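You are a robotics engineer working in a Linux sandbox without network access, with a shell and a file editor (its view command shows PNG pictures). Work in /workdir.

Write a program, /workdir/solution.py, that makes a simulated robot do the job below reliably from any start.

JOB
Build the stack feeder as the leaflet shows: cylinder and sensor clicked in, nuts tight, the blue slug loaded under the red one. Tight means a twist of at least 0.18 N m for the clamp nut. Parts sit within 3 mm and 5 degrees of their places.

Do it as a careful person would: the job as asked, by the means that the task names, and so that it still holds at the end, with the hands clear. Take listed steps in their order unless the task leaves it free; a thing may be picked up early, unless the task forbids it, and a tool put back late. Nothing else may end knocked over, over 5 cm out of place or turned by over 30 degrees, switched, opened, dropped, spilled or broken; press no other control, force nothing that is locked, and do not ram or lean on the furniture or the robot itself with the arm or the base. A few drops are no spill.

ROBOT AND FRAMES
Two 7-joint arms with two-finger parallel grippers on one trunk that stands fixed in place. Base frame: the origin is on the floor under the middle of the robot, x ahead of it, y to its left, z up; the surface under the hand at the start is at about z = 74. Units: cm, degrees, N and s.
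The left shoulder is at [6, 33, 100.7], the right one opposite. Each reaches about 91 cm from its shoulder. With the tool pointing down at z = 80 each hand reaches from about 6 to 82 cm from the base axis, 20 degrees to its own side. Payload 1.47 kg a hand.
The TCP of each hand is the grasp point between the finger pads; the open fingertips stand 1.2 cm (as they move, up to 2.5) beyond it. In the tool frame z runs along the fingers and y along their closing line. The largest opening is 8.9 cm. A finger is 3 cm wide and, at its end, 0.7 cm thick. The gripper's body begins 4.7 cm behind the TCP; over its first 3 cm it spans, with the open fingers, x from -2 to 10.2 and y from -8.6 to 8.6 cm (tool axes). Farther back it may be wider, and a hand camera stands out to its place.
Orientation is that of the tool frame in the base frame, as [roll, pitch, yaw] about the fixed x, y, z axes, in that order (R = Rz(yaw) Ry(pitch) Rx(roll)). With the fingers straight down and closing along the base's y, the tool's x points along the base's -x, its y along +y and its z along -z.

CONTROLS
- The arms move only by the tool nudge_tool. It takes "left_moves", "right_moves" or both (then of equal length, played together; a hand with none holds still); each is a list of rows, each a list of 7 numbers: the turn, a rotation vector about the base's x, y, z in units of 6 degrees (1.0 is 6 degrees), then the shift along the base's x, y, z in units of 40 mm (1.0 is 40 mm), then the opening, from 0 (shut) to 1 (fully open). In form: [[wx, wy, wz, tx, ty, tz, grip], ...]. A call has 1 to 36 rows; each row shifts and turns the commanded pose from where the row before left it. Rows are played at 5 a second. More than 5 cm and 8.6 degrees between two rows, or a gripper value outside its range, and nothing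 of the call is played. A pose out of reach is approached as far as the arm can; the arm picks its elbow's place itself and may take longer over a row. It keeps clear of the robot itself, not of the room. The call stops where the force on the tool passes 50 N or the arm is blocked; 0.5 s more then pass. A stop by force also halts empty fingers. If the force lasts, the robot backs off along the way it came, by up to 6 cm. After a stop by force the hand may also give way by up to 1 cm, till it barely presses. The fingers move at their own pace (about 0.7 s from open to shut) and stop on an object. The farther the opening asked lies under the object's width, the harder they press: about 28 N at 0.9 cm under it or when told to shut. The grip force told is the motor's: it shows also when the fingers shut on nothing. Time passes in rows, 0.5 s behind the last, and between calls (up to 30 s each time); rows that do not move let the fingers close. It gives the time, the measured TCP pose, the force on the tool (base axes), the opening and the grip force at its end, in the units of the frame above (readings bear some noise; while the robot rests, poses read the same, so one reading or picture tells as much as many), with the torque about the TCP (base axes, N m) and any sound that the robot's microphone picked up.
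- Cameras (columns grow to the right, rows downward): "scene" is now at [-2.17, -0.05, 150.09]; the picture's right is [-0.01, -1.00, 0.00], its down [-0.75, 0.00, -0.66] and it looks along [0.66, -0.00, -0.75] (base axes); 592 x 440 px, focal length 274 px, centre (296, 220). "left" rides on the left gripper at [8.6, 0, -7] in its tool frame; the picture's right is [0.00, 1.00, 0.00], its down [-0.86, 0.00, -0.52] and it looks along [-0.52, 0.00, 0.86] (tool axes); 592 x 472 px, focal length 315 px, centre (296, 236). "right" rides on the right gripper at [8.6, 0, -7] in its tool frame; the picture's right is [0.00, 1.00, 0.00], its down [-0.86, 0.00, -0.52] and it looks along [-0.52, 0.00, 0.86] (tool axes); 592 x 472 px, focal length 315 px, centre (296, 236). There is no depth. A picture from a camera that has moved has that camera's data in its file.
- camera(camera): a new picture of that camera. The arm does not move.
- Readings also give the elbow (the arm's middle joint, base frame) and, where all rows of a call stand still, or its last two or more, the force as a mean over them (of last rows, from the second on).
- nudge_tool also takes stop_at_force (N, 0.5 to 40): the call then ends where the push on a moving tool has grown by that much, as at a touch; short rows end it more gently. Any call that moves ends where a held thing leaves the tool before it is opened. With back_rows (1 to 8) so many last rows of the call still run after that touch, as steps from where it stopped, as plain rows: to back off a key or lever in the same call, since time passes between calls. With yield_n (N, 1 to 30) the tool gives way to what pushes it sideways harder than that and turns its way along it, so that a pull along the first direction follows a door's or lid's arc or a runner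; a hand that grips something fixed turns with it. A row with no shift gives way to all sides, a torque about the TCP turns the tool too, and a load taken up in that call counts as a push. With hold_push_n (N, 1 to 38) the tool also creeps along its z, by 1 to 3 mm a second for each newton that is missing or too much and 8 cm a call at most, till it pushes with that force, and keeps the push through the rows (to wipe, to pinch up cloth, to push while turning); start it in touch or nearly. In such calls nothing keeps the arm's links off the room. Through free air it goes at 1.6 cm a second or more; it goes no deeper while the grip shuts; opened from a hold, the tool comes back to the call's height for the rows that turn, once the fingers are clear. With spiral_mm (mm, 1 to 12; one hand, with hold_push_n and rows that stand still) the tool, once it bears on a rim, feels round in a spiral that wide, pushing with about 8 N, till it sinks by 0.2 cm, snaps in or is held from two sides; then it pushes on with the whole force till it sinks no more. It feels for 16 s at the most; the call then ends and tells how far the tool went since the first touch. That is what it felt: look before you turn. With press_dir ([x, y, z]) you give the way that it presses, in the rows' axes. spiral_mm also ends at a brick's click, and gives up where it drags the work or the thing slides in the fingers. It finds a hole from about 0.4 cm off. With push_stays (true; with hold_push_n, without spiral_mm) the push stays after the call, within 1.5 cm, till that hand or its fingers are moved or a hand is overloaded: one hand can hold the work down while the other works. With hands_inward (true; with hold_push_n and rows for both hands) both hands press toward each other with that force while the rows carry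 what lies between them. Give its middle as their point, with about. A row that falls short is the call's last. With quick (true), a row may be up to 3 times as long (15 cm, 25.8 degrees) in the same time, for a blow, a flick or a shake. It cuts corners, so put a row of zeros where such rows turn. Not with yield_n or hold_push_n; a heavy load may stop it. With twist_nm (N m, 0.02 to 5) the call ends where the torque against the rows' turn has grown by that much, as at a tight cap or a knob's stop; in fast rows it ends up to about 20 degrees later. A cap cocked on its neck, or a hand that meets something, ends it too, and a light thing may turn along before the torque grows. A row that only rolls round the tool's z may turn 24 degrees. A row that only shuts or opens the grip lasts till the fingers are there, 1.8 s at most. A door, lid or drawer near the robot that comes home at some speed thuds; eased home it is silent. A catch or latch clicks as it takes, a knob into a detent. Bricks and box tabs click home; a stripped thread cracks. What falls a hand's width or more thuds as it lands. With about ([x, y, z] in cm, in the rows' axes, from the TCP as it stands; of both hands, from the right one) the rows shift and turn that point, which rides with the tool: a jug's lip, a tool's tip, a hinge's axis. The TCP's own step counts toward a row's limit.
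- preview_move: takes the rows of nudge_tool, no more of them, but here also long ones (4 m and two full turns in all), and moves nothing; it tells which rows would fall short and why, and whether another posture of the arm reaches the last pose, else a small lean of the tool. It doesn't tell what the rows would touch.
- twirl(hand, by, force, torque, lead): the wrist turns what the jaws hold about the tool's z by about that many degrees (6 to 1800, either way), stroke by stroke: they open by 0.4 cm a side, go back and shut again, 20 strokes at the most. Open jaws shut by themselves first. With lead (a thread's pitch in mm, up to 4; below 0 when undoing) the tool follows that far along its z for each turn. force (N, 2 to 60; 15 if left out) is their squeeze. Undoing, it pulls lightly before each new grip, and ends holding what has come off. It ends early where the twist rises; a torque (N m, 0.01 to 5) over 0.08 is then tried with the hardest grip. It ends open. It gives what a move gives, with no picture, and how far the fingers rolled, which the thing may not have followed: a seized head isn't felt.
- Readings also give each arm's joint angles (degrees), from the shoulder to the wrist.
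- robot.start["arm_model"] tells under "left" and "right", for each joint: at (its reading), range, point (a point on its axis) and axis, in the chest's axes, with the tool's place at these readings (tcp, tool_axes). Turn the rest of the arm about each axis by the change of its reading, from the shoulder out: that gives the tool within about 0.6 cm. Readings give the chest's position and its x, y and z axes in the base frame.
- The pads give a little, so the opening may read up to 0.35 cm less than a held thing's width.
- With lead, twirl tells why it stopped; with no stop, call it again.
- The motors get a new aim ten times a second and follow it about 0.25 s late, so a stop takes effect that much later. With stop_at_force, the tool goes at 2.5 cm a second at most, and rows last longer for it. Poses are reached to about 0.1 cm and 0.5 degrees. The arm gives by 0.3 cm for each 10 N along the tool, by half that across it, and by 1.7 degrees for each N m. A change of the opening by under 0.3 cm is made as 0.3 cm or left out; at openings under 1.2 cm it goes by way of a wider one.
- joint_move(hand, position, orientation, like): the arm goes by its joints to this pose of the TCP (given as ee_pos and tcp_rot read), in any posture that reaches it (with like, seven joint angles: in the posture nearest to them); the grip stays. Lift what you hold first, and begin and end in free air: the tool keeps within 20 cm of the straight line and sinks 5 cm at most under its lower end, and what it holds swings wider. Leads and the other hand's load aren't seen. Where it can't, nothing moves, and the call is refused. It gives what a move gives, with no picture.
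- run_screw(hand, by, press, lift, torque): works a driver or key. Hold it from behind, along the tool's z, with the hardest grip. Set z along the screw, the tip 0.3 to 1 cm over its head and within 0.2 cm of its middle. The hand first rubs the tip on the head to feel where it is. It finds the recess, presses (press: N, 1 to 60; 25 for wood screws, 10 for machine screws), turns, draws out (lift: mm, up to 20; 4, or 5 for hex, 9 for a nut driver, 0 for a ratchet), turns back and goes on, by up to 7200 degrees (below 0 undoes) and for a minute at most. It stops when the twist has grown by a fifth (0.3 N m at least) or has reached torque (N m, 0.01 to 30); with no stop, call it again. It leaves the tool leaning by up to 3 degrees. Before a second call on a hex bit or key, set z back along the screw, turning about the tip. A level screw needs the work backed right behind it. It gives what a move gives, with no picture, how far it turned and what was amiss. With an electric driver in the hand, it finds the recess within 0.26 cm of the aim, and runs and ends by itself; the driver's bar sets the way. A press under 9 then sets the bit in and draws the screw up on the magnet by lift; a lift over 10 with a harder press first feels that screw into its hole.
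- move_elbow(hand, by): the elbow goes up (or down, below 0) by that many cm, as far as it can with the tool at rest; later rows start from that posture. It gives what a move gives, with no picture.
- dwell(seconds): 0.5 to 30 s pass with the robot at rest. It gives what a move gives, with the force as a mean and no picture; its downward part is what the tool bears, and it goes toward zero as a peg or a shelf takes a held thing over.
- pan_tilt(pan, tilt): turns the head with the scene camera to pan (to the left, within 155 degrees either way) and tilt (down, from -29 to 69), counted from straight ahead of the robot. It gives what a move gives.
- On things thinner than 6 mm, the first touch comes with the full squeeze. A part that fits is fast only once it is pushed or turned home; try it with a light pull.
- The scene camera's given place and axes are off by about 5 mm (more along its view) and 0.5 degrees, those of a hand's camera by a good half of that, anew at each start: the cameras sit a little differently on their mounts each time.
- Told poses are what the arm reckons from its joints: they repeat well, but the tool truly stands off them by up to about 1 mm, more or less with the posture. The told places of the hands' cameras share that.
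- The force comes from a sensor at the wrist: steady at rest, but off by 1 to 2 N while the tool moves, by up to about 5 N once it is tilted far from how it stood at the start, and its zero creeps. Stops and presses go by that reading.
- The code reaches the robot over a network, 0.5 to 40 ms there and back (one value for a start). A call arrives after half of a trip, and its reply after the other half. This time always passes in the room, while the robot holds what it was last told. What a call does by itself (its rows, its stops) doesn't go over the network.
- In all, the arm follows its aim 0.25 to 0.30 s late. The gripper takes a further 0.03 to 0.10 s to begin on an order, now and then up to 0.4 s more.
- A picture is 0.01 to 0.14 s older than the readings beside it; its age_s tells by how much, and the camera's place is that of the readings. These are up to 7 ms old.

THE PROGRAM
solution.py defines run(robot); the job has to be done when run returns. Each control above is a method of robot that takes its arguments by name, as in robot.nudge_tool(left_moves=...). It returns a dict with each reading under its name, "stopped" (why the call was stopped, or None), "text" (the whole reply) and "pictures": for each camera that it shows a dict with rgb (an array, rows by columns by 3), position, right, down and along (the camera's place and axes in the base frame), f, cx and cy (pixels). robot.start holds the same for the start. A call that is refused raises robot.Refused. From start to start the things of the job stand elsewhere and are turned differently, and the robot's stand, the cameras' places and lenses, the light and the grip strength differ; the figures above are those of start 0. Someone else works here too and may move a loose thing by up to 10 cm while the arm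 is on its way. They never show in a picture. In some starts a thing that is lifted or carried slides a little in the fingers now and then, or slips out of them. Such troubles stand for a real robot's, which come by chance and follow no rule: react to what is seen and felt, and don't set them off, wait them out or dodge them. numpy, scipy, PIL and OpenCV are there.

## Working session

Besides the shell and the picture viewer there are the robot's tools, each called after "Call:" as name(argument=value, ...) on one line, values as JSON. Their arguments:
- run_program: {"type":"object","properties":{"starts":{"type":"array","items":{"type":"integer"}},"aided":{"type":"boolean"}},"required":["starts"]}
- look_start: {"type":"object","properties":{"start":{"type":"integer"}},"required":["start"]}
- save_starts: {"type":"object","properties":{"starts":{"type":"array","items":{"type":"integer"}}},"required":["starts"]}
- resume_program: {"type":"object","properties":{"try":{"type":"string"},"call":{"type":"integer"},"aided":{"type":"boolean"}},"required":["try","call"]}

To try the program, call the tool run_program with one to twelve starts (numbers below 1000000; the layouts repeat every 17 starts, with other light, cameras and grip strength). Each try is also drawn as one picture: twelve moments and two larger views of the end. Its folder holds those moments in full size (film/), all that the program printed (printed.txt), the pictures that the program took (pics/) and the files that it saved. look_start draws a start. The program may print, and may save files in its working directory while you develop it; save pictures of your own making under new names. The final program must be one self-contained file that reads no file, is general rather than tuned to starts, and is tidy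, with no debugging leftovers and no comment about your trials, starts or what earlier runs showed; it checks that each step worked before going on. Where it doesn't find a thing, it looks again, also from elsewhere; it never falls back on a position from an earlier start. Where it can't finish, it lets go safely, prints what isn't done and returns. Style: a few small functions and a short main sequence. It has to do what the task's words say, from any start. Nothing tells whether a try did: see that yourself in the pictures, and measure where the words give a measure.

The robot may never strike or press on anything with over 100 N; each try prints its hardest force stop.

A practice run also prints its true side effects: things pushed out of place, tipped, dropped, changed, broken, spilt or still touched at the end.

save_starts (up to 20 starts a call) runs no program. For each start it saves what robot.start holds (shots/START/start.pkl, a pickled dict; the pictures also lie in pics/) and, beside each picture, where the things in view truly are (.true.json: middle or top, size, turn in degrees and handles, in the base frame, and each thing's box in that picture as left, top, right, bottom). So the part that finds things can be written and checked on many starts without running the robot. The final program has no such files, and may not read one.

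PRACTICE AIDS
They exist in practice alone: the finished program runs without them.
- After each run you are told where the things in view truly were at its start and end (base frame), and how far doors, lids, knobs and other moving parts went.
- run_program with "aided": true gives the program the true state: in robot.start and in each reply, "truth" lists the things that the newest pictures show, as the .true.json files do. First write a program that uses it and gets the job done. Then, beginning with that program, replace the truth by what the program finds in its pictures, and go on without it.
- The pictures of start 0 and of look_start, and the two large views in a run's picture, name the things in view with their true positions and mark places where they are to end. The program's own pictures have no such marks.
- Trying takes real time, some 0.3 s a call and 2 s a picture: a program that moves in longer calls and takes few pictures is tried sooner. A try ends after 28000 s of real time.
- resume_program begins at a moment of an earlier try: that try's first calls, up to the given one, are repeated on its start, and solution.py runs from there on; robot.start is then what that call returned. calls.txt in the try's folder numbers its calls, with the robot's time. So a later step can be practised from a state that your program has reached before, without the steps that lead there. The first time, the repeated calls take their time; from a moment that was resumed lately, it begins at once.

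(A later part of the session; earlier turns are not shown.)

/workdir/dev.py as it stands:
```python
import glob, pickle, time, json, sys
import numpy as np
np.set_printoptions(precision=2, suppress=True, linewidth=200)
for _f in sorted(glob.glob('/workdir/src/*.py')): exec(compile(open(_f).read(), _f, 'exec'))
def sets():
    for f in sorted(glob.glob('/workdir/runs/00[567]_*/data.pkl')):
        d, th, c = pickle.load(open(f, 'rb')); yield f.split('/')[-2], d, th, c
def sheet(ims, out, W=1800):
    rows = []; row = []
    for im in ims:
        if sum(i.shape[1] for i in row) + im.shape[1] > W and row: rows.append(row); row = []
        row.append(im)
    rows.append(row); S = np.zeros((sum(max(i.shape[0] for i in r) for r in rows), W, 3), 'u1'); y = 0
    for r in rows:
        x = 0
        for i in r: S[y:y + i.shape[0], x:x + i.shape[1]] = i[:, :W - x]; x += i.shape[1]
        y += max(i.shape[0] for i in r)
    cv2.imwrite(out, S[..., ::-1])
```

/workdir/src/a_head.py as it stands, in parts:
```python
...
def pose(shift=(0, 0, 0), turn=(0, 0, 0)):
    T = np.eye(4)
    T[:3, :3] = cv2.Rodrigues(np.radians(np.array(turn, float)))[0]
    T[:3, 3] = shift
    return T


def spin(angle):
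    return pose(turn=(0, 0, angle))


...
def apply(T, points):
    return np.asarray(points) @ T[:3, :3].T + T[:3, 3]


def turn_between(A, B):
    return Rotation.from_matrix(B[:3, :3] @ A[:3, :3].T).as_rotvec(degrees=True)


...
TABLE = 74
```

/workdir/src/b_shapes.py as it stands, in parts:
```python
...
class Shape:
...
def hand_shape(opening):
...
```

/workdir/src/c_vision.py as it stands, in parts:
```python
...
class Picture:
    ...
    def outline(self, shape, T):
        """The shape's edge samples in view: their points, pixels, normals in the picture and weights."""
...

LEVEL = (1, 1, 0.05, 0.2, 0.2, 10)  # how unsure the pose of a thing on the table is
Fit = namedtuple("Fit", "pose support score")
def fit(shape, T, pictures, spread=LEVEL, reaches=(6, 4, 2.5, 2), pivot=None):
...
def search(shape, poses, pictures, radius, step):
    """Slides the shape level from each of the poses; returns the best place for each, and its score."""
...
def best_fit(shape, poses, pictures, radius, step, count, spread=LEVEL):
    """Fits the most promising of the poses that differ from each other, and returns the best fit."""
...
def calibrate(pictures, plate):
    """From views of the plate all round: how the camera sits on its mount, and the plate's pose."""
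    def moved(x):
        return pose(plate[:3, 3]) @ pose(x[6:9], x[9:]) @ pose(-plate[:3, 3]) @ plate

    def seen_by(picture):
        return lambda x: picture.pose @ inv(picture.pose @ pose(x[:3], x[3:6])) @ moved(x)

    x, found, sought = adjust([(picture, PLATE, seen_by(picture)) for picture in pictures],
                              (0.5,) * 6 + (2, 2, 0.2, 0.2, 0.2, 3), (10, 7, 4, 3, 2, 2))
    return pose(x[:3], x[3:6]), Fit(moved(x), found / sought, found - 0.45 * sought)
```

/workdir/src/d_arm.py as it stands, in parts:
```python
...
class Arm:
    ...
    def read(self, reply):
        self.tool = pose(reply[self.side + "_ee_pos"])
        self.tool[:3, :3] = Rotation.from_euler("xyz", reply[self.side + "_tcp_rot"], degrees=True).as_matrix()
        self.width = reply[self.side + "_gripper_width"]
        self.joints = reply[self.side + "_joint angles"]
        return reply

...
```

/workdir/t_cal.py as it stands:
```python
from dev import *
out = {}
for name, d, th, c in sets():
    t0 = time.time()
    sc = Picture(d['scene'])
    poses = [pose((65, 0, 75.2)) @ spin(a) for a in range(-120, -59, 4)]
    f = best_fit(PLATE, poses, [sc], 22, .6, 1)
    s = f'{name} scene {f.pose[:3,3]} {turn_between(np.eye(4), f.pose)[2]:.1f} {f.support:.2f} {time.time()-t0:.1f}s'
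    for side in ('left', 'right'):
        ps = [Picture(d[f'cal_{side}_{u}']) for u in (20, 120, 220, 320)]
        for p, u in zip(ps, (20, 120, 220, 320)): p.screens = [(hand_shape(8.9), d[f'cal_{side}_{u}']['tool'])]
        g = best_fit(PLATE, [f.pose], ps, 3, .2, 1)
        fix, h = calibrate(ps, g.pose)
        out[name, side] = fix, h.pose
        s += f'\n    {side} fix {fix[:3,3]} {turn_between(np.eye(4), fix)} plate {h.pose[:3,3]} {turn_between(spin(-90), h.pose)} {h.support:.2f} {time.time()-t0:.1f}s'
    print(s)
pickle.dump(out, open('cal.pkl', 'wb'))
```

```bash
cd /workdir && python3 - <<'E'
p='src/c_vision.py'; s=open(p).read()
s=s.replace("LEVEL = (1, 1, 0.05, 0.2, 0.2, 10)","LEVEL = (2, 2, 0.001, 0.01, 0.01, 10)")
s=s.replace("(0.5,) * 6 + (2, 2, 0.2, 0.2, 0.2, 3), (10, 7, 4, 3, 2, 2))","(0.5,) * 6 + LEVEL, (10, 7, 4, 3, 2, 2))")
open(p,'w').write(s)
E
python3 t_cal.py | grep -v scene | head -12
cat > t_rec.py <<'E'
from dev import *
cal = pickle.load(open('cal.pkl', 'rb'))
def resting(shape, turn):
    R = pose(turn=turn); P = apply(R, shape.points); mid = (P.min(0) + P.max(0)) / 2
    return pose((-mid[0], -mid[1], -P[:, 2].min())) @ R
FLAT, SIDES, ENDS, FLIP = [(0, 0, 0)], [(90, 0, 0), (-90, 0, 0)], [(0, 90, 0), (0, -90, 0)], [(180, 0, 0)]
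K = {'feed pusher': (PUSHER, FLAT + SIDES + ENDS + FLIP), 'feed cylinder': (CYLINDER, FLAT + SIDES), 'light sensor': (SENSOR, FLAT + SIDES + ENDS + FLIP),
     'tube bridge': (BRIDGE, FLAT + SIDES[:1] + ENDS[:1] + FLIP), 'clamp nut': (NUT, FLAT + ENDS[:1] + FLIP), 'stack tube': (TUBE, FLAT + ENDS[:1]), 'test slug': (SLUG, FLAT + ENDS[:1])}
rng = np.random.default_rng(0); ims = []
want = sys.argv[1]
for name, d, th, c in sets():
    if name.startswith('005'): continue
    for k in d:
        if not (k.endswith('_45') and want in k): continue
        t = d[k]['thing']; shape, turns = K[t['name']]; t0 = time.time(); ps = []
        for kk in (k, k[:-2] + '315'):
            p = Picture(d[kk], cal[name, d[kk]['side']][0]); p.screens = [(hand_shape(8.9), d[kk]['tool'])]; ps.append(p)
        at = np.r_[np.array(t['centre'][:2]) + rng.uniform(-1.2, 1.2, 2), TABLE]
        poses = [pose(at) @ spin(a) @ resting(shape, r) for r in turns for a in range(0, 360, 8)]
        starts = []
        for sc, T in search(shape, poses, ps, 2, .2):
            if len(starts) < 16 and all(norm(turn_between(T, o)) > 25 for o in starts): starts.append(T)
        t1 = time.time()
        fits = sorted([(fit(shape, T, ps), i) for i, T in enumerate(starts)], key=lambda f: -f[0].score)
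        true = pose((*t['centre'][:2], TABLE)) @ spin(t['yaw']) @ resting(shape, (t['tilt'], 0, 0))
        f = fits[0][0]
        print(name, k, (f.pose[:3, 3] - true[:3, 3]), turn_between(true, f.pose).round(1), f'sup {f.support:.2f}', [(i, round(g.score), round(norm(turn_between(true, g.pose)))) for g, i in fits[:5]], f'{t1-t0:.1f} {time.time()-t1:.1f}')
        for p in ps:
            im = cv2.resize(np.clip(p.image * 170, 0, 255).astype('u1'), None, fx=2, fy=2, interpolation=cv2.INTER_CUBIC); uv = p.outline(shape, f.pose)[1]
            for u in uv: cv2.circle(im, tuple(((u * 2 + .5) * 16).astype(int)), 10, (255, 0, 255), -1, cv2.LINE_AA, 4)
            lo = np.maximum(uv.min(0) * 2 - 14, 0).astype(int); hi = (uv.max(0) * 2 + 14).astype(int); ims.append(im[lo[1]:hi[1], lo[0]:hi[0]][::-1, ::-1])
sheet(ims, 'v/a.png', 1600)
E
python3 t_rec.py sensor
```

```text
    left fix [-0.08 -0.3  -0.36] [0.04 0.15 0.5 ] plate [69.5   0.16 75.2 ] [-0.    0.   -0.47] 0.81 1.0s
    right fix [-0.02  0.03 -0.1 ] [ 0.14 -0.03 -0.05] plate [69.45  0.25 75.2 ] [0.   0.   0.32] 0.86 1.6s
    left fix [-0.32 -0.06  0.06] [-0.17  0.12 -0.1 ] plate [64.43  5.22 75.2 ] [-0.   -0.    0.17] 0.83 1.1s
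    right fix [0.25 0.04 0.12] [-0.08 -0.09  0.26] plate [64.38  5.06 75.2 ] [-0.01  0.   -0.28] 0.84 1.6s
    left fix [ 0.09  0.28 -0.35] [ 0.1  -0.03 -0.18] plate [59.44  0.17 75.2 ] [-0.    0.   -0.08] 0.82 1.0s
    right fix [ 0.18  0.04 -0.05] [ 0.09  0.21 -0.35] plate [59.36  0.2  75.2 ] [-0.    0.    0.74] 0.80 1.6s
    left fix [ 0.12 -0.03 -0.32] [-0.05 -0.28  0.21] plate [64.46 -4.88 75.2 ] [ 0.    0.   -0.03] 0.83 1.0s
    right fix [0.1  0.12 0.5 ] [-0.19 -0.   -0.16] plate [64.44 -4.74 75.2 ] [ 0.   -0.    0.18] 0.86 1.7s
    left fix [-0.2  -0.09 -0.06] [-0.04 -0.07  0.05] plate [59.55  0.3  75.2 ] [ 0.01 -0.    0.05] 0.87 1.1s
    right fix [-0.1  -0.04  0.48] [-0.24 -0.01 -0.15] plate [59.59  0.3  75.2 ] [-0.   -0.    0.13] 0.78 1.7s
    left fix [ 0.02 -0.4   0.  ] [-0.04  0.02  0.09] plate [64.41  9.98 75.2 ] [-0.01 -0.   -0.23] 0.85 1.1s
    right fix [ 0.16 -0.05 -0.03] [-0.27 -0.2  -0.09] plate [64.5 10.2 75.2] [ 0.   -0.    0.09] 0.87 1.7s
006_start17 light sensor_6_45 [-0.2  -0.06 -0.  ] [ 0.  -0.   0.1] sup 0.79 [(0, 60, 0), (2, 44, 180), (4, 37, 180), (6, 24, 180), (1, 14, 90)] 1.1 0.1
006_start19 light sensor_6_45 [-0.09 -0.07 -0.  ] [-0.  -0.  -0.1] sup 0.86 [(1, 70, 0), (0, 52, 180), (5, 41, 180), (6, 26, 180), (2, 10, 90)] 1.1 0.1
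006_start20 light sensor_6_45 [-0.03 -0.05 -0.  ] [ 0.  -0.  -0.3] sup 0.62 [(0, 29, 0), (3, 16, 180), (1, 13, 180), (2, 8, 90), (6, 7, 90)] 1.1 0.1
006_start21 light sensor_6_45 [0.02 0.1  0.  ] [-0.  -0.  -0.4] sup 0.68 [(2, 40, 0), (0, 25, 90), (4, 23, 180), (3, 22, 90), (1, 22, 180)] 1.1 0.1
006_start22 light sensor_6_45 [-0.07 -0.11 -0.  ] [-0.  -0.   0.5] sup 0.73 [(0, 48, 0), (1, 34, 180), (3, 27, 180), (2, 27, 90), (6, 25, 90)] 1.1 0.1
006_start23 light sensor_6_45 [-0.05 -0.09  0.  ] [ 0.  -0.   0.3] sup 0.77 [(0, 56, 0), (1, 43, 180), (5, 40, 180), (4, 29, 180), (2, 20, 90)] 1.1 0.1
006_start24 light sensor_6_45 [-0.08 -0.02 -0.  ] [0. 0. 0.] sup 0.73 [(1, 48, 0), (0, 33, 180), (3, 20, 180), (6, 6, 180), (10, 2, 120)] 1.1 0.1
006_start25 light sensor_6_45 [-0.13  0.01 -0.  ] [ 0.  -0.  -0.3] sup 0.74 [(0, 55, 0), (1, 43, 180), (2, 41, 180), (5, 30, 180), (4, 24, 90)] 1.1 0.1
007_start26 light sensor_6_45 [-0.07  0.01  0.  ] [-0.  -0.  -0.4] sup 0.70 [(0, 44, 0), (5, 33, 180), (2, 27, 180), (6, 17, 180), (1, 7, 90)] 1.1 0.1
007_start27 light sensor_6_45 [-0.03 -0.16 -0.  ] [-0.   0.  -0.1] sup 0.69 [(0, 37, 0), (4, 24, 180), (1, 23, 180), (2, 15, 90), (5, 11, 180)] 1.0 0.1
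007_start29 light sensor_6_45 [ 0.01 -0.05 -0.  ] [ 0.  -0.   0.3] sup 0.85 [(0, 62, 0), (1, 50, 180), (2, 43, 180), (3, 30, 180), (5, 12, 90)] 1.1 0.1
007_start31 light sensor_6_45 [ 0.02  0.06 -0.  ] [ 0.  -0.   0.6] sup 0.87 [(0, 70, 1), (1, 52, 180), (2, 41, 179), (3, 24, 180), (4, 10, 90)] 1.0 0.1
007_start32 light sensor_6_45 [-0.1  -0.16 -0.  ] [-0.  -0.   0.1] sup 0.72 [(0, 47, 0), (2, 37, 180), (4, 24, 180), (1, 17, 90), (3, 16, 90)] 1.1 0.1
007_start33 light sensor_6_45 [-0.1   0.01 -0.  ] [-0.   0.  -0.6] sup 0.77 [(0, 59, 1), (1, 43, 180), (3, 35, 180), (5, 18, 180), (4, -6, 90)] 1.0 0.1
```

View /workdir/v/a.png

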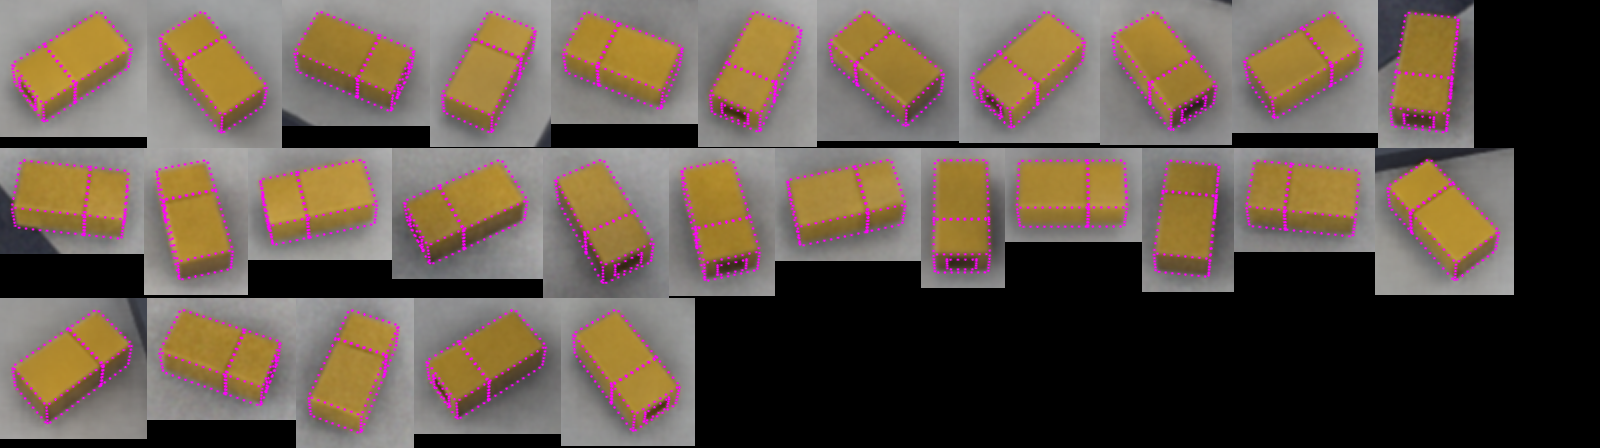

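```bash
cd /workdir && for w in pusher cylinder bridge; do python3 t_rec.py $w | cut -c5-170; cp v/a.png v/r_$w.png; done
```

```text
start17 feed pusher_0_45 [-0.09 -0.   -0.  ] [-0.  0.  0.] sup 0.77 [(0, 83, 0), (1, 61, 180), (2, 58, 180), (3, 39, 180), (7, -8, 180)] 1.1 0.1
start19 feed pusher_0_45 [-0.1 -0.  -0. ] [-0.  -0.  -0.1] sup 0.79 [(0, 88, 0), (2, 72, 180), (1, 71, 180), (3, 51, 180), (7, 1, 180)] 1.1 0.1
start20 feed pusher_0_45 [-0.03 -0.04 -0.  ] [-0.  -0.   0.3] sup 0.83 [(0, 96, 0), (2, 74, 180), (1, 69, 180), (3, 54, 180), (4, -11, 180)] 1.0 0.1
start21 feed pusher_0_45 [0.05 0.12 0.  ] [-0.  -0.  -0.5] sup 0.84 [(0, 98, 1), (2, 77, 180), (1, 76, 180), (3, 59, 180), (4, -5, 180)] 1.1 0.1
start22 feed pusher_0_45 [-0.11 -0.09 -0.  ] [ 0.  -0.  -0.8] sup 0.68 [(0, 58, 1), (1, 45, 180), (2, 44, 180), (3, 28, 179), (8, -5, 180)] 1.1 0.1
start23 feed pusher_0_45 [-0.02 -0.09  0.  ] [ 0.  -0.  -0.1] sup 0.85 [(0, 105, 0), (1, 85, 180), (2, 83, 180), (3, 69, 180), (7, 6, 180)] 1.0 0.1
start24 feed pusher_0_45 [-0.19  0.01 -0.  ] [-0.  -0.   0.9] sup 0.78 [(0, 86, 1), (1, 72, 180), (2, 71, 180), (3, 51, 179), (8, -15, 180)] 1.1 0.1
start25 feed pusher_0_45 [-0.05  0.07 -0.  ] [-0.  -0.  -0.4] sup 0.92 [(0, 103, 0), (1, 81, 180), (2, 76, 180), (3, 66, 180), (4, 17, 180)] 1.1 0.1
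start26 feed pusher_0_45 [-0.05  0.08 -0.  ] [-0.  -0.   0.1] sup 0.82 [(0, 81, 0), (1, 61, 180), (2, 60, 180), (3, 43, 180), (6, -6, 180)] 1.1 0.1
start27 feed pusher_0_45 [-0.01 -0.13 -0.  ] [-0.  -0.  -0.7] sup 0.78 [(0, 85, 1), (1, 70, 180), (2, 68, 180), (3, 47, 179), (7, -11, 180)] 1.1 0.1
start29 feed pusher_0_45 [ 0.05 -0.08 -0.  ] [-0.  -0.   0.6] sup 0.82 [(0, 93, 1), (1, 79, 180), (2, 76, 180), (3, 65, 179), (4, 3, 180)] 1.1 0.1
start31 feed pusher_0_45 [ 0.05 -0.01 -0.  ] [-0.  -0.   0.1] sup 0.87 [(0, 109, 0), (2, 90, 180), (1, 88, 180), (3, 70, 180), (5, 13, 180)] 1.0 0.1
start32 feed pusher_0_45 [-0.04 -0.05 -0.  ] [-0.   0.  -0.4] sup 0.85 [(0, 100, 0), (1, 85, 180), (2, 79, 180), (3, 70, 180), (7, 15, 180)] 1.0 0.1
start33 feed pusher_0_45 [-0.11 -0.1  -0.  ] [ 0. -0. -0.] sup 0.85 [(0, 103, 0), (1, 87, 180), (2, 82, 180), (3, 68, 180), (5, 5, 180)] 1.0 0.1
start17 feed cylinder_5_45 [-0.03  0.09 -0.  ] [ 0.  -0.   0.1] sup 0.64 [(0, 70, 0), (2, 54, 180), (1, 41, 90), (4, -45, 175), (3, -47, 171)] 0.8 0.2
start19 feed cylinder_5_45 [-0.02 -0.03  0.  ] [-0.   0.   0.3] sup 0.69 [(0, 85, 0), (2, 63, 180), (1, 57, 90), (3, 46, 180), (4, 26, 180)] 0.7 0.2
start20 feed cylinder_5_45 [-0.01 -0.04 -0.  ] [ 0.   0.  -0.1] sup 0.71 [(0, 92, 0), (1, 75, 180), (2, 66, 90), (3, 60, 180), (4, -40, 177)] 0.7 0.2
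start21 feed cylinder_5_45 [0.06 0.09 0.  ] [-0.  -0.  -0.2] sup 0.65 [(0, 74, 0), (1, 57, 180), (2, 48, 90), (5, -25, 180), (3, -36, 178)] 0.7 0.2
start22 feed cylinder_5_45 [-0.02 -0.15  0.  ] [-0.   0.  -0.7] sup 0.72 [(0, 96, 1), (2, 83, 180), (3, 69, 90), (1, 54, 180), (5, -29, 175)] 0.8 0.2
start23 feed cylinder_5_45 [0.04 0.03 0.  ] [-0.   0.  -0.5] sup 0.65 [(0, 72, 0), (1, 54, 180), (2, 44, 90), (4, -39, 180), (6, -43, 180)] 0.7 0.2
start24 feed cylinder_5_45 [-0.17  0.   -0.  ] [-0.   0.   0.5] sup 0.69 [(0, 84, 1), (2, 66, 180), (1, 59, 90), (9, -42, 30), (11, -55, 94)] 0.7 0.2
start25 feed cylinder_5_45 [-0.11  0.08 -0.  ] [-0.   0.  -0.5] sup 0.71 [(0, 92, 0), (2, 76, 180), (1, 70, 90), (3, -8, 180), (4, -18, 175)] 0.7 0.2
start26 feed cylinder_5_45 [ 0.02  0.08 -0.  ] [ 0.   0.  -0.3] sup 0.68 [(0, 83, 0), (1, 66, 180), (2, 58, 90), (4, 54, 180), (3, 38, 180)] 0.8 0.2
start27 feed cylinder_5_45 [-0.04 -0.1  -0.  ] [-0.   0.  -1.1] sup 0.60 [(0, 51, 1), (1, 24, 180), (2, -34, 90), (5, -44, 179), (6, -65, 180)] 0.8 0.2
start29 feed cylinder_5_45 [ 0.02 -0.08  0.  ] [0.  0.  0.3] sup 0.70 [(0, 85, 0), (2, 69, 180), (1, 56, 90), (3, 52, 180), (4, 24, 180)] 0.8 0.2
start31 feed cylinder_5_45 [0.07 0.04 0.  ] [0. 0. 0.] sup 0.72 [(0, 100, 0), (1, 81, 180), (2, 70, 90), (5, -17, 180), (4, -34, 171)] 0.8 0.2
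start32 feed cylinder_5_45 [-0.08 -0.06 -0.  ] [0.  0.  0.2] sup 0.76 [(0, 106, 0), (2, 89, 180), (1, 86, 90), (5, 9, 180), (3, 6, 180)] 0.7 0.2
start33 feed cylinder_5_45 [-0.06 -0.06  0.  ] [ 0.   0.  -0.4] sup 0.74 [(0, 102, 0), (1, 85, 180), (2, 74, 90), (5, -42, 176), (4, -49, 180)] 0.8 0.2
start17 tube bridge_1_45 [-0.19  0.01 -0.  ] [-0.  -0.  -0.5] sup 0.76 [(1, 190, 0), (0, 190, 180), (5, -13, 56), (4, -19, 111), (3, -21, 30)] 1.0 0.2
start19 tube bridge_1_45 [-0.19 -0.02 -0.  ] [   0.     0.  -179.5] sup 0.54 [(1, 55, 179), (0, 54, 1), (9, -48, 180), (4, -48, 151), (5, -49, 36)] 1.0 0.2
start20 tube bridge_1_45 [-0.06  0.02 -0.  ] [ 0.  -0.   0.1] sup 0.70 [(1, 141, 0), (0, 141, 180), (3, -48, 132), (6, -49, 68), (8, -53, 99)] 1.0 0.2
start21 tube bridge_1_45 [ 0.08  0.04 -0.  ] [ -0.    0.  179.9] sup 0.79 [(0, 188, 180), (1, 188, 0), (2, 0, 132), (4, -7, 50), (3, -8, 49)] 1.0 0.2
start22 tube bridge_1_45 [-0.15 -0.09 -0.  ] [ -0.    0.  179.4] sup 0.74 [(1, 175, 179), (0, 174, 1), (5, -22, 64), (3, -25, 145), (4, -28, 112)] 0.9 0.2
start23 tube bridge_1_45 [-0.05 -0.03 -0.  ] [ 0.  -0.   0.1] sup 0.79 [(0, 185, 0), (1, 184, 180), (7, -21, 75), (4, -29, 48), (8, -29, 80)] 0.9 0.2
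start24 tube bridge_1_45 [-0.17  0.05 -0.  ] [ 0.  -0.  -0.6] sup 0.75 [(1, 180, 1), (0, 180, 179), (2, -14, 50), (5, -21, 144), (3, -26, 124)] 0.9 0.2
start25 tube bridge_1_45 [-0.11  0.02 -0.  ] [ 0. -0. -0.] sup 0.77 [(0, 199, 0), (1, 198, 180), (2, -27, 143), (5, -31, 37), (4, -34, 50)] 0.9 0.2
start26 tube bridge_1_45 [-0.02  0.03 -0.  ] [ 0.  -0.  -0.1] sup 0.75 [(1, 188, 0), (0, 188, 180), (4, -4, 133), (3, -8, 143), (5, -10, 48)] 0.9 0.2
start27 tube bridge_1_45 [-0.07  0.01 -0.  ] [   0.    -0.  -179.7] sup 0.74 [(0, 177, 180), (1, 177, 0), (7, -28, 180), (4, -30, 48), (5, -38, 49)] 0.9 0.2
start29 tube bridge_1_45 [-0.03 -0.15  0.  ] [-0.  -0.  -0.5] sup 0.79 [(1, 186, 1), (0, 185, 179), (4, -28, 37), (7, -35, 103), (10, -35, 180)] 0.9 0.2
start31 tube bridge_1_45 [0.02 0.11 0.  ] [   0.   -0. -180.] sup 0.81 [(0, 203, 180), (1, 203, 0), (5, -21, 73), (2, -21, 132), (3, -24, 47)] 0.9 0.2
start32 tube bridge_1_45 [-0.02  0.03 -0.  ] [  -0.   -0. -180.] sup 0.75 [(1, 191, 180), (0, 190, 0), (5, -25, 36), (4, -32, 50), (2, -41, 149)] 0.9 0.2
start33 tube bridge_1_45 [-0.09  0.08 -0.  ] [ -0.    0.  179.9] sup 0.77 [(0, 179, 180), (1, 179, 0), (6, -47, 100), (7, -48, 81), (4, -48, 132)] 0.9 0.2
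```

```bash
cd /workdir && for w in nut tube_ slug; do python3 t_rec.py "$w" | cut -c5-130; cp v/a.png v/r_$w.png; done; python3 - <<'E'
import cv2,numpy as np
cv2.imwrite('/workdir/v/a.png',np.vstack([cv2.imread(f'/workdir/v/r_{w}.png')[:h] for w,h in (('pusher',230),('cylinder',330),('bridge',380),('nut',260),('tube_',330),('slug',170))]))
E
```

```text
start17 clamp nut_8_45 [-0.07  0.03 -0.  ] [  -0.     0.  -127.1] sup 0.77 [(8, 43, 127), (2, 43, 150), (4, 42, 30), (7, 42, 1
start17 clamp nut_7_45 [-0.23 -0.09 -0.  ] [ -0.    0.  -42.5] sup 0.79 [(2, 47, 42), (7, 47, 91), (0, 46, 70), (5, 46, 5), (1
start19 clamp nut_7_45 [-0.14  0.04 -0.  ] [  -0.     0.  -106.9] sup 0.58 [(3, 18, 107), (8, 18, 173), (1, 18, 27), (6, 18, 6
start19 clamp nut_8_45 [-0.16  0.04 -0.  ] [  0.    0.  103.2] sup 0.73 [(4, 38, 103), (1, 37, 48), (7, 37, 81), (6, 37, 62), 
start20 clamp nut_7_45 [-0.01 -0.04 -0.  ] [ 0.   0.  53.9] sup 0.77 [(0, 44, 54), (6, 43, 147), (2, 43, 8), (1, 42, 119), (3,
start20 clamp nut_8_45 [-0.07  0.03 -0.  ] [  -0.   -0. -107.] sup 0.73 [(4, 39, 107), (2, 38, 54), (0, 38, 146), (8, 38, 19),
start21 clamp nut_7_45 [ 0.01  0.07 -0.  ] [ 0.   0.  -9.7] sup 0.79 [(7, 47, 10), (8, 46, 176), (0, 46, 26), (6, 46, 72), (5,
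start21 clamp nut_8_45 [ 0.03  0.07 -0.  ] [ -0.    0.  -73.6] sup 0.63 [(7, 25, 74), (3, 25, 106), (8, 24, 110), (6, 23, 146)
start22 clamp nut_7_45 [-0.08 -0.   -0.  ] [-0.  0. 60.] sup 0.73 [(3, 39, 60), (9, 38, 178), (2, 37, 151), (8, 37, 2), (7, 37
start22 clamp nut_8_45 [-0.01  0.01 -0.  ] [ -0.    0.  173.7] sup 0.73 [(9, 39, 174), (7, 38, 125), (0, 38, 142), (1, 38, 156
start23 clamp nut_7_45 [ 0.03 -0.02 -0.  ] [   0.     0.  -144.7] sup 0.73 [(8, 37, 145), (7, 36, 39), (2, 35, 10), (5, 35, 59
start23 clamp nut_8_45 [-0.01 -0.   -0.  ] [  0.   -0.  -89.7] sup 0.73 [(8, 37, 90), (1, 37, 164), (4, 37, 9), (2, 36, 59), (
start24 clamp nut_7_45 [-0.17  0.01 -0.  ] [  -0.    -0.  -109.2] sup 0.72 [(7, 35, 109), (8, 35, 33), (2, 35, 137), (4, 35, 2
start24 clamp nut_8_45 [-0.05  0.03 -0.  ] [   0.    -0.  -176.8] sup 0.79 [(5, 45, 177), (2, 44, 94), (1, 44, 71), (7, 44, 47
start25 clamp nut_7_45 [-0.13 -0.02 -0.  ] [ 0.   0.  -1.1] sup 0.71 [(1, 36, 1), (4, 35, 63), (0, 35, 111), (8, 35, 143), (3,
start25 clamp nut_8_45 [-0.15 -0.02 -0.  ] [-0.   0.  38.8] sup 0.74 [(8, 39, 39), (3, 38, 90), (0, 38, 70), (4, 38, 158), (1,
start26 clamp nut_7_45 [ 0.02  0.1  -0.  ] [ 0.   0.  80.9] sup 0.77 [(4, 44, 81), (7, 44, 51), (0, 44, 139), (1, 43, 123), (2
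start26 clamp nut_8_45 [-0.12  0.11 -0.  ] [   0.    -0.  -139.6] sup 0.70 [(2, 33, 140), (4, 33, 62), (3, 32, 171), (5, 32, 1
start27 clamp nut_7_45 [ 0.05 -0.14 -0.  ] [ -0.   -0.  104.7] sup 0.56 [(8, 15, 105), (1, 15, 30), (2, 14, 34), (0, 14, 72), 
start27 clamp nut_8_45 [-0.09 -0.07 -0.  ] [ -0.    0.  -74.1] sup 0.73 [(6, 37, 74), (3, 37, 55), (2, 37, 18), (4, 36, 152), 
start29 clamp nut_7_45 [-0.04 -0.1  -0.  ] [  0.    0.  -60.5] sup 0.71 [(2, 35, 60), (8, 35, 178), (1, 35, 147), (5, 35, 22),
start29 clamp nut_8_45 [-0.04 -0.15 -0.  ] [ -0.   -0.  -97.9] sup 0.55 [(4, 13, 98), (6, 13, 137), (1, 13, 174), (3, 13, 38),
start31 clamp nut_7_45 [ 0.01  0.12 -0.  ] [ -0.    0.  -43.4] sup 0.81 [(5, 50, 43), (9, 49, 73), (2, 49, 118), (7, 49, 17), 
start31 clamp nut_8_45 [-0.05  0.1  -0.  ] [  0.   0. 118.] sup 0.78 [(5, 46, 118), (7, 46, 21), (4, 46, 12), (6, 46, 76), (0,
start32 clamp nut_7_45 [-0.11 -0.06 -0.  ] [  -0.     0.  -130.4] sup 0.69 [(1, 33, 130), (3, 33, 162), (8, 33, 5), (2, 32, 37
start32 clamp nut_8_45 [-0.06 -0.07 -0.  ] [  0.    0.  115.3] sup 0.72 [(0, 37, 115), (5, 36, 40), (2, 36, 32), (7, 36, 128),
start33 clamp nut_7_45 [-0.06  0.05 -0.  ] [  0.    0.  -72.3] sup 0.74 [(0, 40, 72), (6, 39, 150), (2, 39, 1), (8, 39, 31), (
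start33 clamp nut_8_45 [-0.1  -0.04 -0.  ] [   0.     0.  -130.2] sup 0.72 [(9, 36, 130), (4, 36, 128), (7, 36, 21), (2, 35, 1
start17 stack tube_2_45 [-0.21 -0.04 -0.  ] [   0.    -0.  -149.2] sup 0.85 [(8, 88, 149), (2, 88, 76), (0, 87, 165), (1, 86, 
start19 stack tube_2_45 [-0.22  0.04 -0.  ] [  0.    0.  100.5] sup 0.83 [(7, 81, 100), (0, 81, 68), (3, 80, 102), (4, 80, 158
start20 stack tube_2_45 [-0.04  0.09 -0.  ] [ -0.    0.  175.7] sup 0.78 [(8, 72, 176), (1, 72, 49), (5, 72, 62), (2, 72, 73),
start21 stack tube_2_45 [0.03 0.09 0.  ] [  0.   -0.  -25.2] sup 0.84 [(6, 85, 25), (1, 85, 134), (5, 85, 11), (2, 85, 91), (8
start22 stack tube_2_45 [-0.05 -0.07 -0.  ] [  0.  -0. -27.] sup 0.85 [(3, 86, 27), (1, 85, 116), (5, 85, 41), (0, 85, 60), (6
start23 stack tube_2_45 [ 0.03  0.05 -0.  ] [  0.   -0.  -21.4] sup 0.81 [(7, 75, 21), (9, 75, 103), (4, 75, 122), (0, 74, 170
start24 stack tube_2_45 [0.06 0.04 0.  ] [-0.   0.  56.1] sup 0.75 [(7, 61, 56), (6, 61, 79), (2, 61, 112), (9, 60, 23), (3, 6
start25 stack tube_2_45 [-0.18  0.07 -0.  ] [ 0.  -0.  16.2] sup 0.83 [(3, 80, 16), (5, 80, 17), (4, 80, 151), (1, 80, 119), (
start26 stack tube_2_45 [-0.05  0.09 -0.  ] [-0.  -0.  58.9] sup 0.85 [(2, 85, 59), (0, 85, 158), (8, 84, 44), (7, 84, 113), (
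start27 stack tube_2_45 [0.01 0.02 0.  ] [   0.    -0.  -152.1] sup 0.72 [(2, 58, 152), (4, 58, 87), (9, 58, 53), (3, 58, 93),
start29 stack tube_2_45 [-0.07 -0.08 -0.  ] [  0.    0.  -54.1] sup 0.73 [(9, 61, 54), (8, 61, 170), (4, 61, 3), (5, 61, 36), 
start31 stack tube_2_45 [ 0.   -0.02  0.  ] [ -0.    0.  108.6] sup 0.89 [(8, 97, 109), (7, 97, 46), (6, 96, 13), (1, 96, 178)
start32 stack tube_2_45 [ 0.    0.05 -0.  ] [  0.    0.  -44.4] sup 0.75 [(7, 65, 44), (1, 65, 12), (4, 65, 113), (3, 65, 78),
start33 stack tube_2_45 [-0.1   0.09 -0.  ] [   0.     0.  -128.3] sup 0.85 [(7, 86, 128), (4, 85, 153), (3, 85, 39), (5, 85, 
start17 test slug_3_45 [-0.07  0.04 -0.  ] [ -0.    0.  129.4] sup 0.71 [(1, 35, 129), (2, 35, 93), (3, 34, 75), (5, 34, 36), 
start17 test slug_4_45 [-0.2   0.04 -0.  ] [-0.  -0.  39.4] sup 0.77 [(5, 44, 39), (0, 43, 161), (1, 43, 105), (3, 43, 49), (7
start19 test slug_3_45 [-0.11 -0.07 -0.  ] [-0.  -0.  96.8] sup 0.77 [(4, 42, 97), (1, 42, 41), (5, 41, 150), (0, 41, 96), (3,
start19 test slug_4_45 [-0.15  0.   -0.  ] [ -0.   -0.  -38.4] sup 0.72 [(4, 37, 38), (2, 36, 131), (3, 36, 74), (0, 36, 174),
start20 test slug_3_45 [-0.01  0.11 -0.  ] [-0.  -0.  37.1] sup 0.73 [(4, 37, 37), (7, 37, 1), (0, 37, 144), (3, 37, 111), (5,
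start20 test slug_4_45 [-0.11 -0.   -0.  ] [-0.  -0.  83.3] sup 0.70 [(5, 35, 83), (3, 34, 56), (4, 34, 6), (2, 34, 107), (0, 
start21 test slug_3_45 [ 0.04  0.06 -0.  ] [-0.  -0.   0.4] sup 0.78 [(3, 44, 0), (2, 43, 57), (5, 43, 79), (6, 43, 111), (1, 
start21 test slug_4_45 [ 0.06  0.11 -0.  ] [   0.    -0.  -167.4] sup 0.68 [(2, 31, 167), (0, 31, 132), (1, 31, 20), (7, 31, 5
start22 test slug_3_45 [-0.04 -0.13  0.  ] [ -0.   -0.  -31.4] sup 0.73 [(3, 37, 31), (5, 37, 25), (2, 36, 138), (1, 36, 87), 
start22 test slug_4_45 [-0.06 -0.01 -0.  ] [ -0.   -0.  170.5] sup 0.67 [(5, 30, 171), (1, 30, 25), (2, 29, 53), (4, 29, 114),
start23 test slug_3_45 [-0.01  0.07 -0.  ] [   0.    -0.  -172.6] sup 0.71 [(0, 34, 173), (2, 34, 3), (5, 34, 115), (1, 33, 11
start23 test slug_4_45 [-0.07 -0.   -0.  ] [-0.  -0.  51.8] sup 0.69 [(0, 32, 52), (2, 31, 121), (5, 31, 2), (6, 31, 84), (4, 
start24 test slug_4_45 [-0.13 -0.05 -0.  ] [  0.    0.  134.7] sup 0.71 [(3, 34, 135), (6, 33, 128), (7, 33, 102), (2, 33, 30)
start24 test slug_3_45 [-0.17 -0.01  0.  ] [  0.   -0.  -90.5] sup 0.71 [(6, 33, 90), (3, 33, 14), (1, 33, 178), (2, 33, 126),
start25 test slug_3_45 [-0.12  0.05 -0.  ] [   0.    -0.  -102.8] sup 0.77 [(6, 42, 103), (0, 42, 52), (2, 42, 58), (4, 42, 13
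start25 test slug_4_45 [-0.15  0.08 -0.  ] [-0. -0. 90.] sup 0.77 [(0, 44, 90), (4, 43, 46), (2, 43, 151), (5, 43, 37), (3, 42
start26 test slug_3_45 [ 0.04  0.07 -0.  ] [-0.  -0.  38.5] sup 0.74 [(3, 39, 38), (0, 38, 20), (1, 38, 76), (2, 38, 124), (4,
start26 test slug_4_45 [-0.05  0.05 -0.  ] [ 0.  -0.  -8.3] sup 0.70 [(4, 34, 8), (6, 34, 109), (5, 34, 64), (7, 33, 176), (0,
start27 test slug_3_45 [-0.1   0.03 -0.  ] [  -0.     0.  -104.6] sup 0.67 [(0, 29, 105), (3, 29, 161), (1, 29, 48), (5, 28, 3
start27 test slug_4_45 [-0.01 -0.04 -0.  ] [-0.   0.   4.7] sup 0.67 [(1, 30, 5), (6, 29, 133), (3, 29, 53), (4, 29, 59), (7, 
start29 test slug_3_45 [-0.02 -0.09 -0.  ] [ -0.    0.  148.1] sup 0.67 [(0, 30, 148), (4, 30, 18), (3, 30, 37), (1, 30, 153),
start29 test slug_4_45 [ 0.09 -0.11 -0.  ] [  0.  -0. -54.] sup 0.63 [(6, 24, 54), (5, 24, 140), (7, 24, 116), (1, 24, 82), (0
start31 test slug_3_45 [-0.08  0.11 -0.  ] [ -0.   -0.  154.4] sup 0.73 [(5, 39, 154), (2, 39, 14), (7, 39, 97), (1, 39, 130),
start31 test slug_4_45 [-0.01  0.06 -0.  ] [  0.   -0.  -87.5] sup 0.79 [(8, 46, 87), (5, 46, 11), (0, 46, 70), (3, 45, 123), 
start32 test slug_3_45 [-0.07 -0.03 -0.  ] [ -0.   -0.  -38.4] sup 0.74 [(7, 40, 38), (3, 40, 74), (2, 39, 150), (6, 39, 5), (
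start32 test slug_4_45 [-0.06  0.09 -0.  ] [  0.   -0.  -69.8] sup 0.70 [(7, 34, 70), (6, 33, 49), (1, 33, 13), (8, 33, 84), (
start33 test slug_3_45 [-0.14 -0.04 -0.  ] [  0.  -0. -96.] sup 0.78 [(5, 45, 96), (4, 44, 73), (0, 44, 39), (3, 44, 153), (2,
start33 test slug_4_45 [-0.04  0.03 -0.  ] [   0.    -0.  -138.3] sup 0.81 [(1, 49, 138), (5, 48, 28), (3, 48, 60), (2, 48, 10
```

View /workdir/v/a.png

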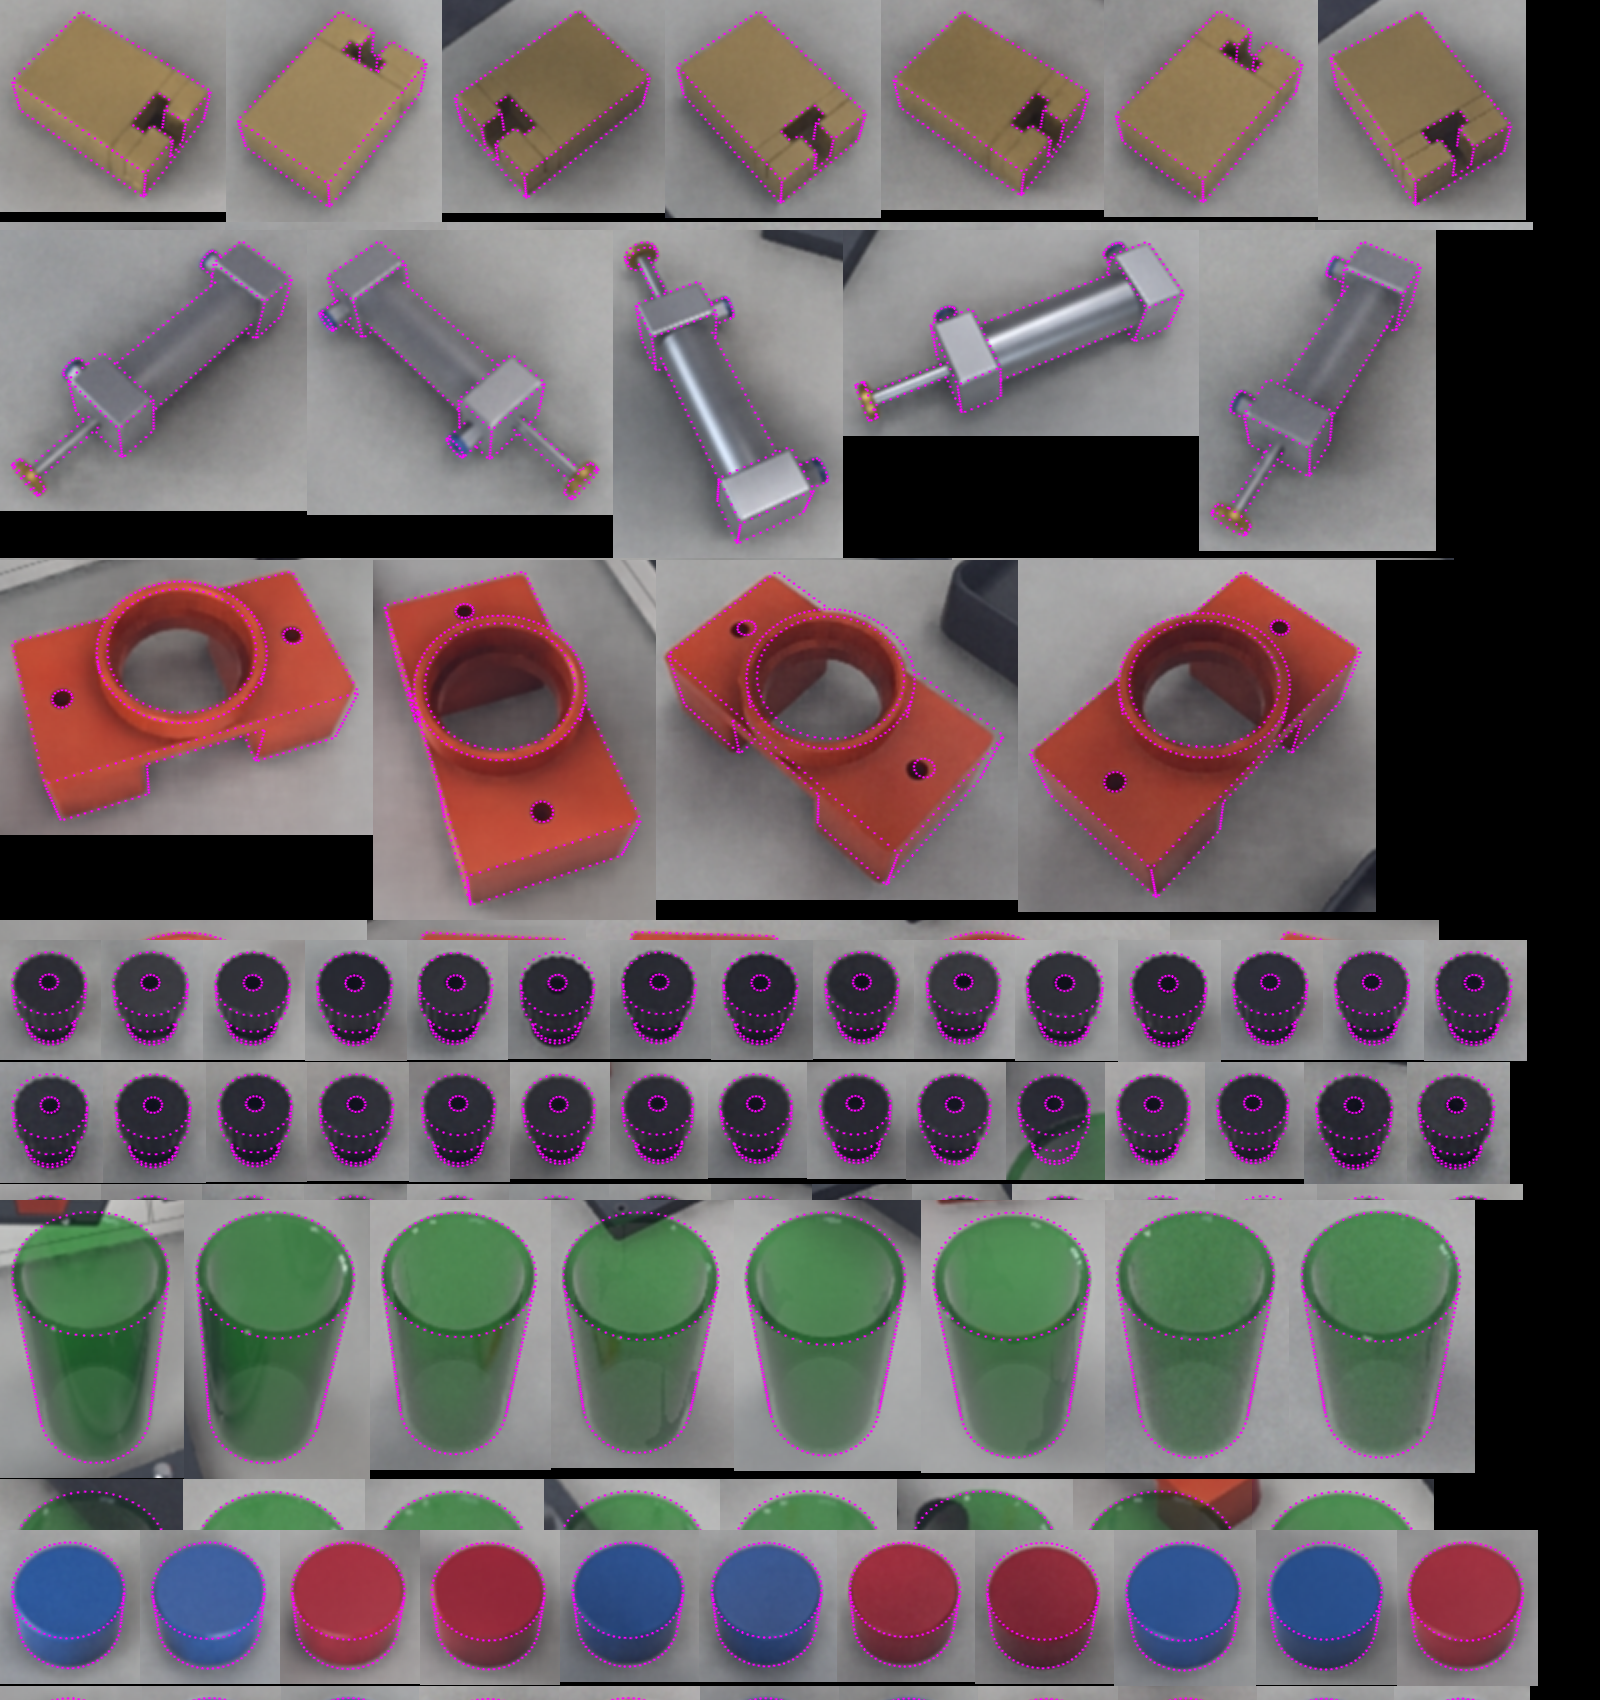

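```bash
cd /workdir && cat > t_leaf.py <<'E'
from dev import *
cal = pickle.load(open('cal.pkl', 'rb'))
LEAF = Shape(box(21, (0, 29.7), (-.02, 0))); ims = []
for name, d, th, c in sets():
    t = [t for t in th if t['name'] == 'leaflet'][0]
    true = pose((*t['centre'][:2], TABLE)) @ spin(t['yaw'])
    sc = Picture(d['scene']); t0 = time.time()
    poses = [pose((80, 0, TABLE)) @ spin(a) @ pose(turn=(62, 0, 0)) for a in range(-116, -63, 2)]
    f = best_fit(LEAF, poses, [sc], 25, .7, 1)
    ps = []
    for side in ('left', 'right'):
        for u in (20, 120, 220, 320):
            p = Picture(d[f'cal_{side}_{u}'], cal[name, side][0]); p.screens = [(hand_shape(8.9), d[f'cal_{side}_{u}']['tool'])]; ps.append(p)
    T = true @ pose((0, -9.5, 0.2), (62, 0, 0))
    g = fit(LEAF, T, ps + [sc], (.3, 1, .3, 3, .01, .3), (10, 8, 5, 3, 2), pivot=T)
    print(name, (inv(true) @ f.pose)[:3, 3], turn_between(np.eye(4), inv(true) @ f.pose).round(1), round(f.support, 2), '|', (inv(true) @ g.pose)[:3, 3], turn_between(np.eye(4), inv(true) @ g.pose).round(1), round(g.support, 2), round(time.time() - t0, 1))
    if len(ims) < 9:
      for p in (sc, ps[0], ps[4]):
        im = np.clip(p.image * 170, 0, 255).astype('u1').copy()
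        for u in p.outline(LEAF, g.pose)[1][::3]: cv2.circle(im, tuple((u * 16).astype(int)), 12, (255, 0, 255), -1, cv2.LINE_AA, 4)
        ims.append(im)
sheet(ims, 'v/a.png', 1780)
E
python3 t_leaf.py
```

```text
005_start18 [ 1.64 -6.45  0.  ] [62.   0.5  0.9] 0.8 | [ 0.04 -9.64  0.56] [55.2  0.1 -0.1] 0.71 0.6
006_start17 [ 1.16 -6.04  0.  ] [62.   0.5  0.8] 0.74 | [ 0.28 -9.84  0.71] [58.4  0.1 -0.1] 0.75 0.6
006_start19 [ 0.76 -6.68  0.  ] [62.  0.  0.] 0.74 | [-0.16 -9.4   0.29] [57.6  0.1 -0.2] 0.77 0.6
006_start20 [-0.5  -9.95 -0.  ] [62.  -0.4 -0.7] 0.86 | [-0.   -9.63  0.57] [61.3 -0.1  0.2] 0.81 0.6
006_start21 [ 1.03 -5.6   0.  ] [62.  -0.3 -0.5] 0.74 | [-0.14 -9.53  0.55] [60.4  0.  -0. ] 0.84 0.6
006_start22 [ 0.67 -6.14  0.  ] [62.   0.5  0.9] 0.79 | [ 0.22 -9.44  0.4 ] [59.5 -0.   0. ] 0.73 0.6
006_start23 [-0.5  -9.32 -0.  ] [62.  -0.4 -0.6] 0.85 | [ 0.08 -9.65  0.54] [59.1  0.  -0. ] 0.78 0.6
006_start24 [ 0.15 -7.24 -0.  ] [62.   0.6  1. ] 0.77 | [-0.02 -9.68  0.53] [57.5 -0.2  0.4] 0.68 0.6
006_start25 [-1.59 -7.08  0.  ] [62.   0.8  1.3] 0.77 | [-0.29 -9.63  0.47] [49.4  0.2 -0.3] 0.73 0.6
007_start26 [-0.26 -9.5   0.  ] [62.  -0.6 -1. ] 0.91 | [-0.15 -9.75  0.63] [59.5  0.1 -0.1] 0.87 0.6
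007_start27 [ 1.35 -8.92  0.  ] [62.  -0.3 -0.5] 0.85 | [ 0.16 -9.31  0.26] [55.   0.1 -0.1] 0.69 0.6
007_start29 [ 0.1  -9.03  0.  ] [62.  -0.4 -0.6] 0.87 | [-0.26 -9.3   0.34] [55.5  0.1 -0.1] 0.76 0.7
007_start31 [ 1.46 -7.36  0.  ] [62.   0.5  0.8] 0.74 | [-0.09 -9.47  0.45] [57.6  0.2 -0.3] 0.77 0.6
007_start32 [  0.57 -10.65  -0.  ] [62.  -0.2 -0.3] 0.87 | [ 0.12 -9.72  0.56] [59.8  0.2 -0.3] 0.79 0.7
007_start33 [-0.26 -7.81  0.  ] [62.  -0.3 -0.5] 0.76 | [ 0.01 -9.69  0.58] [60.3  0.2 -0.3] 0.9 0.6
```

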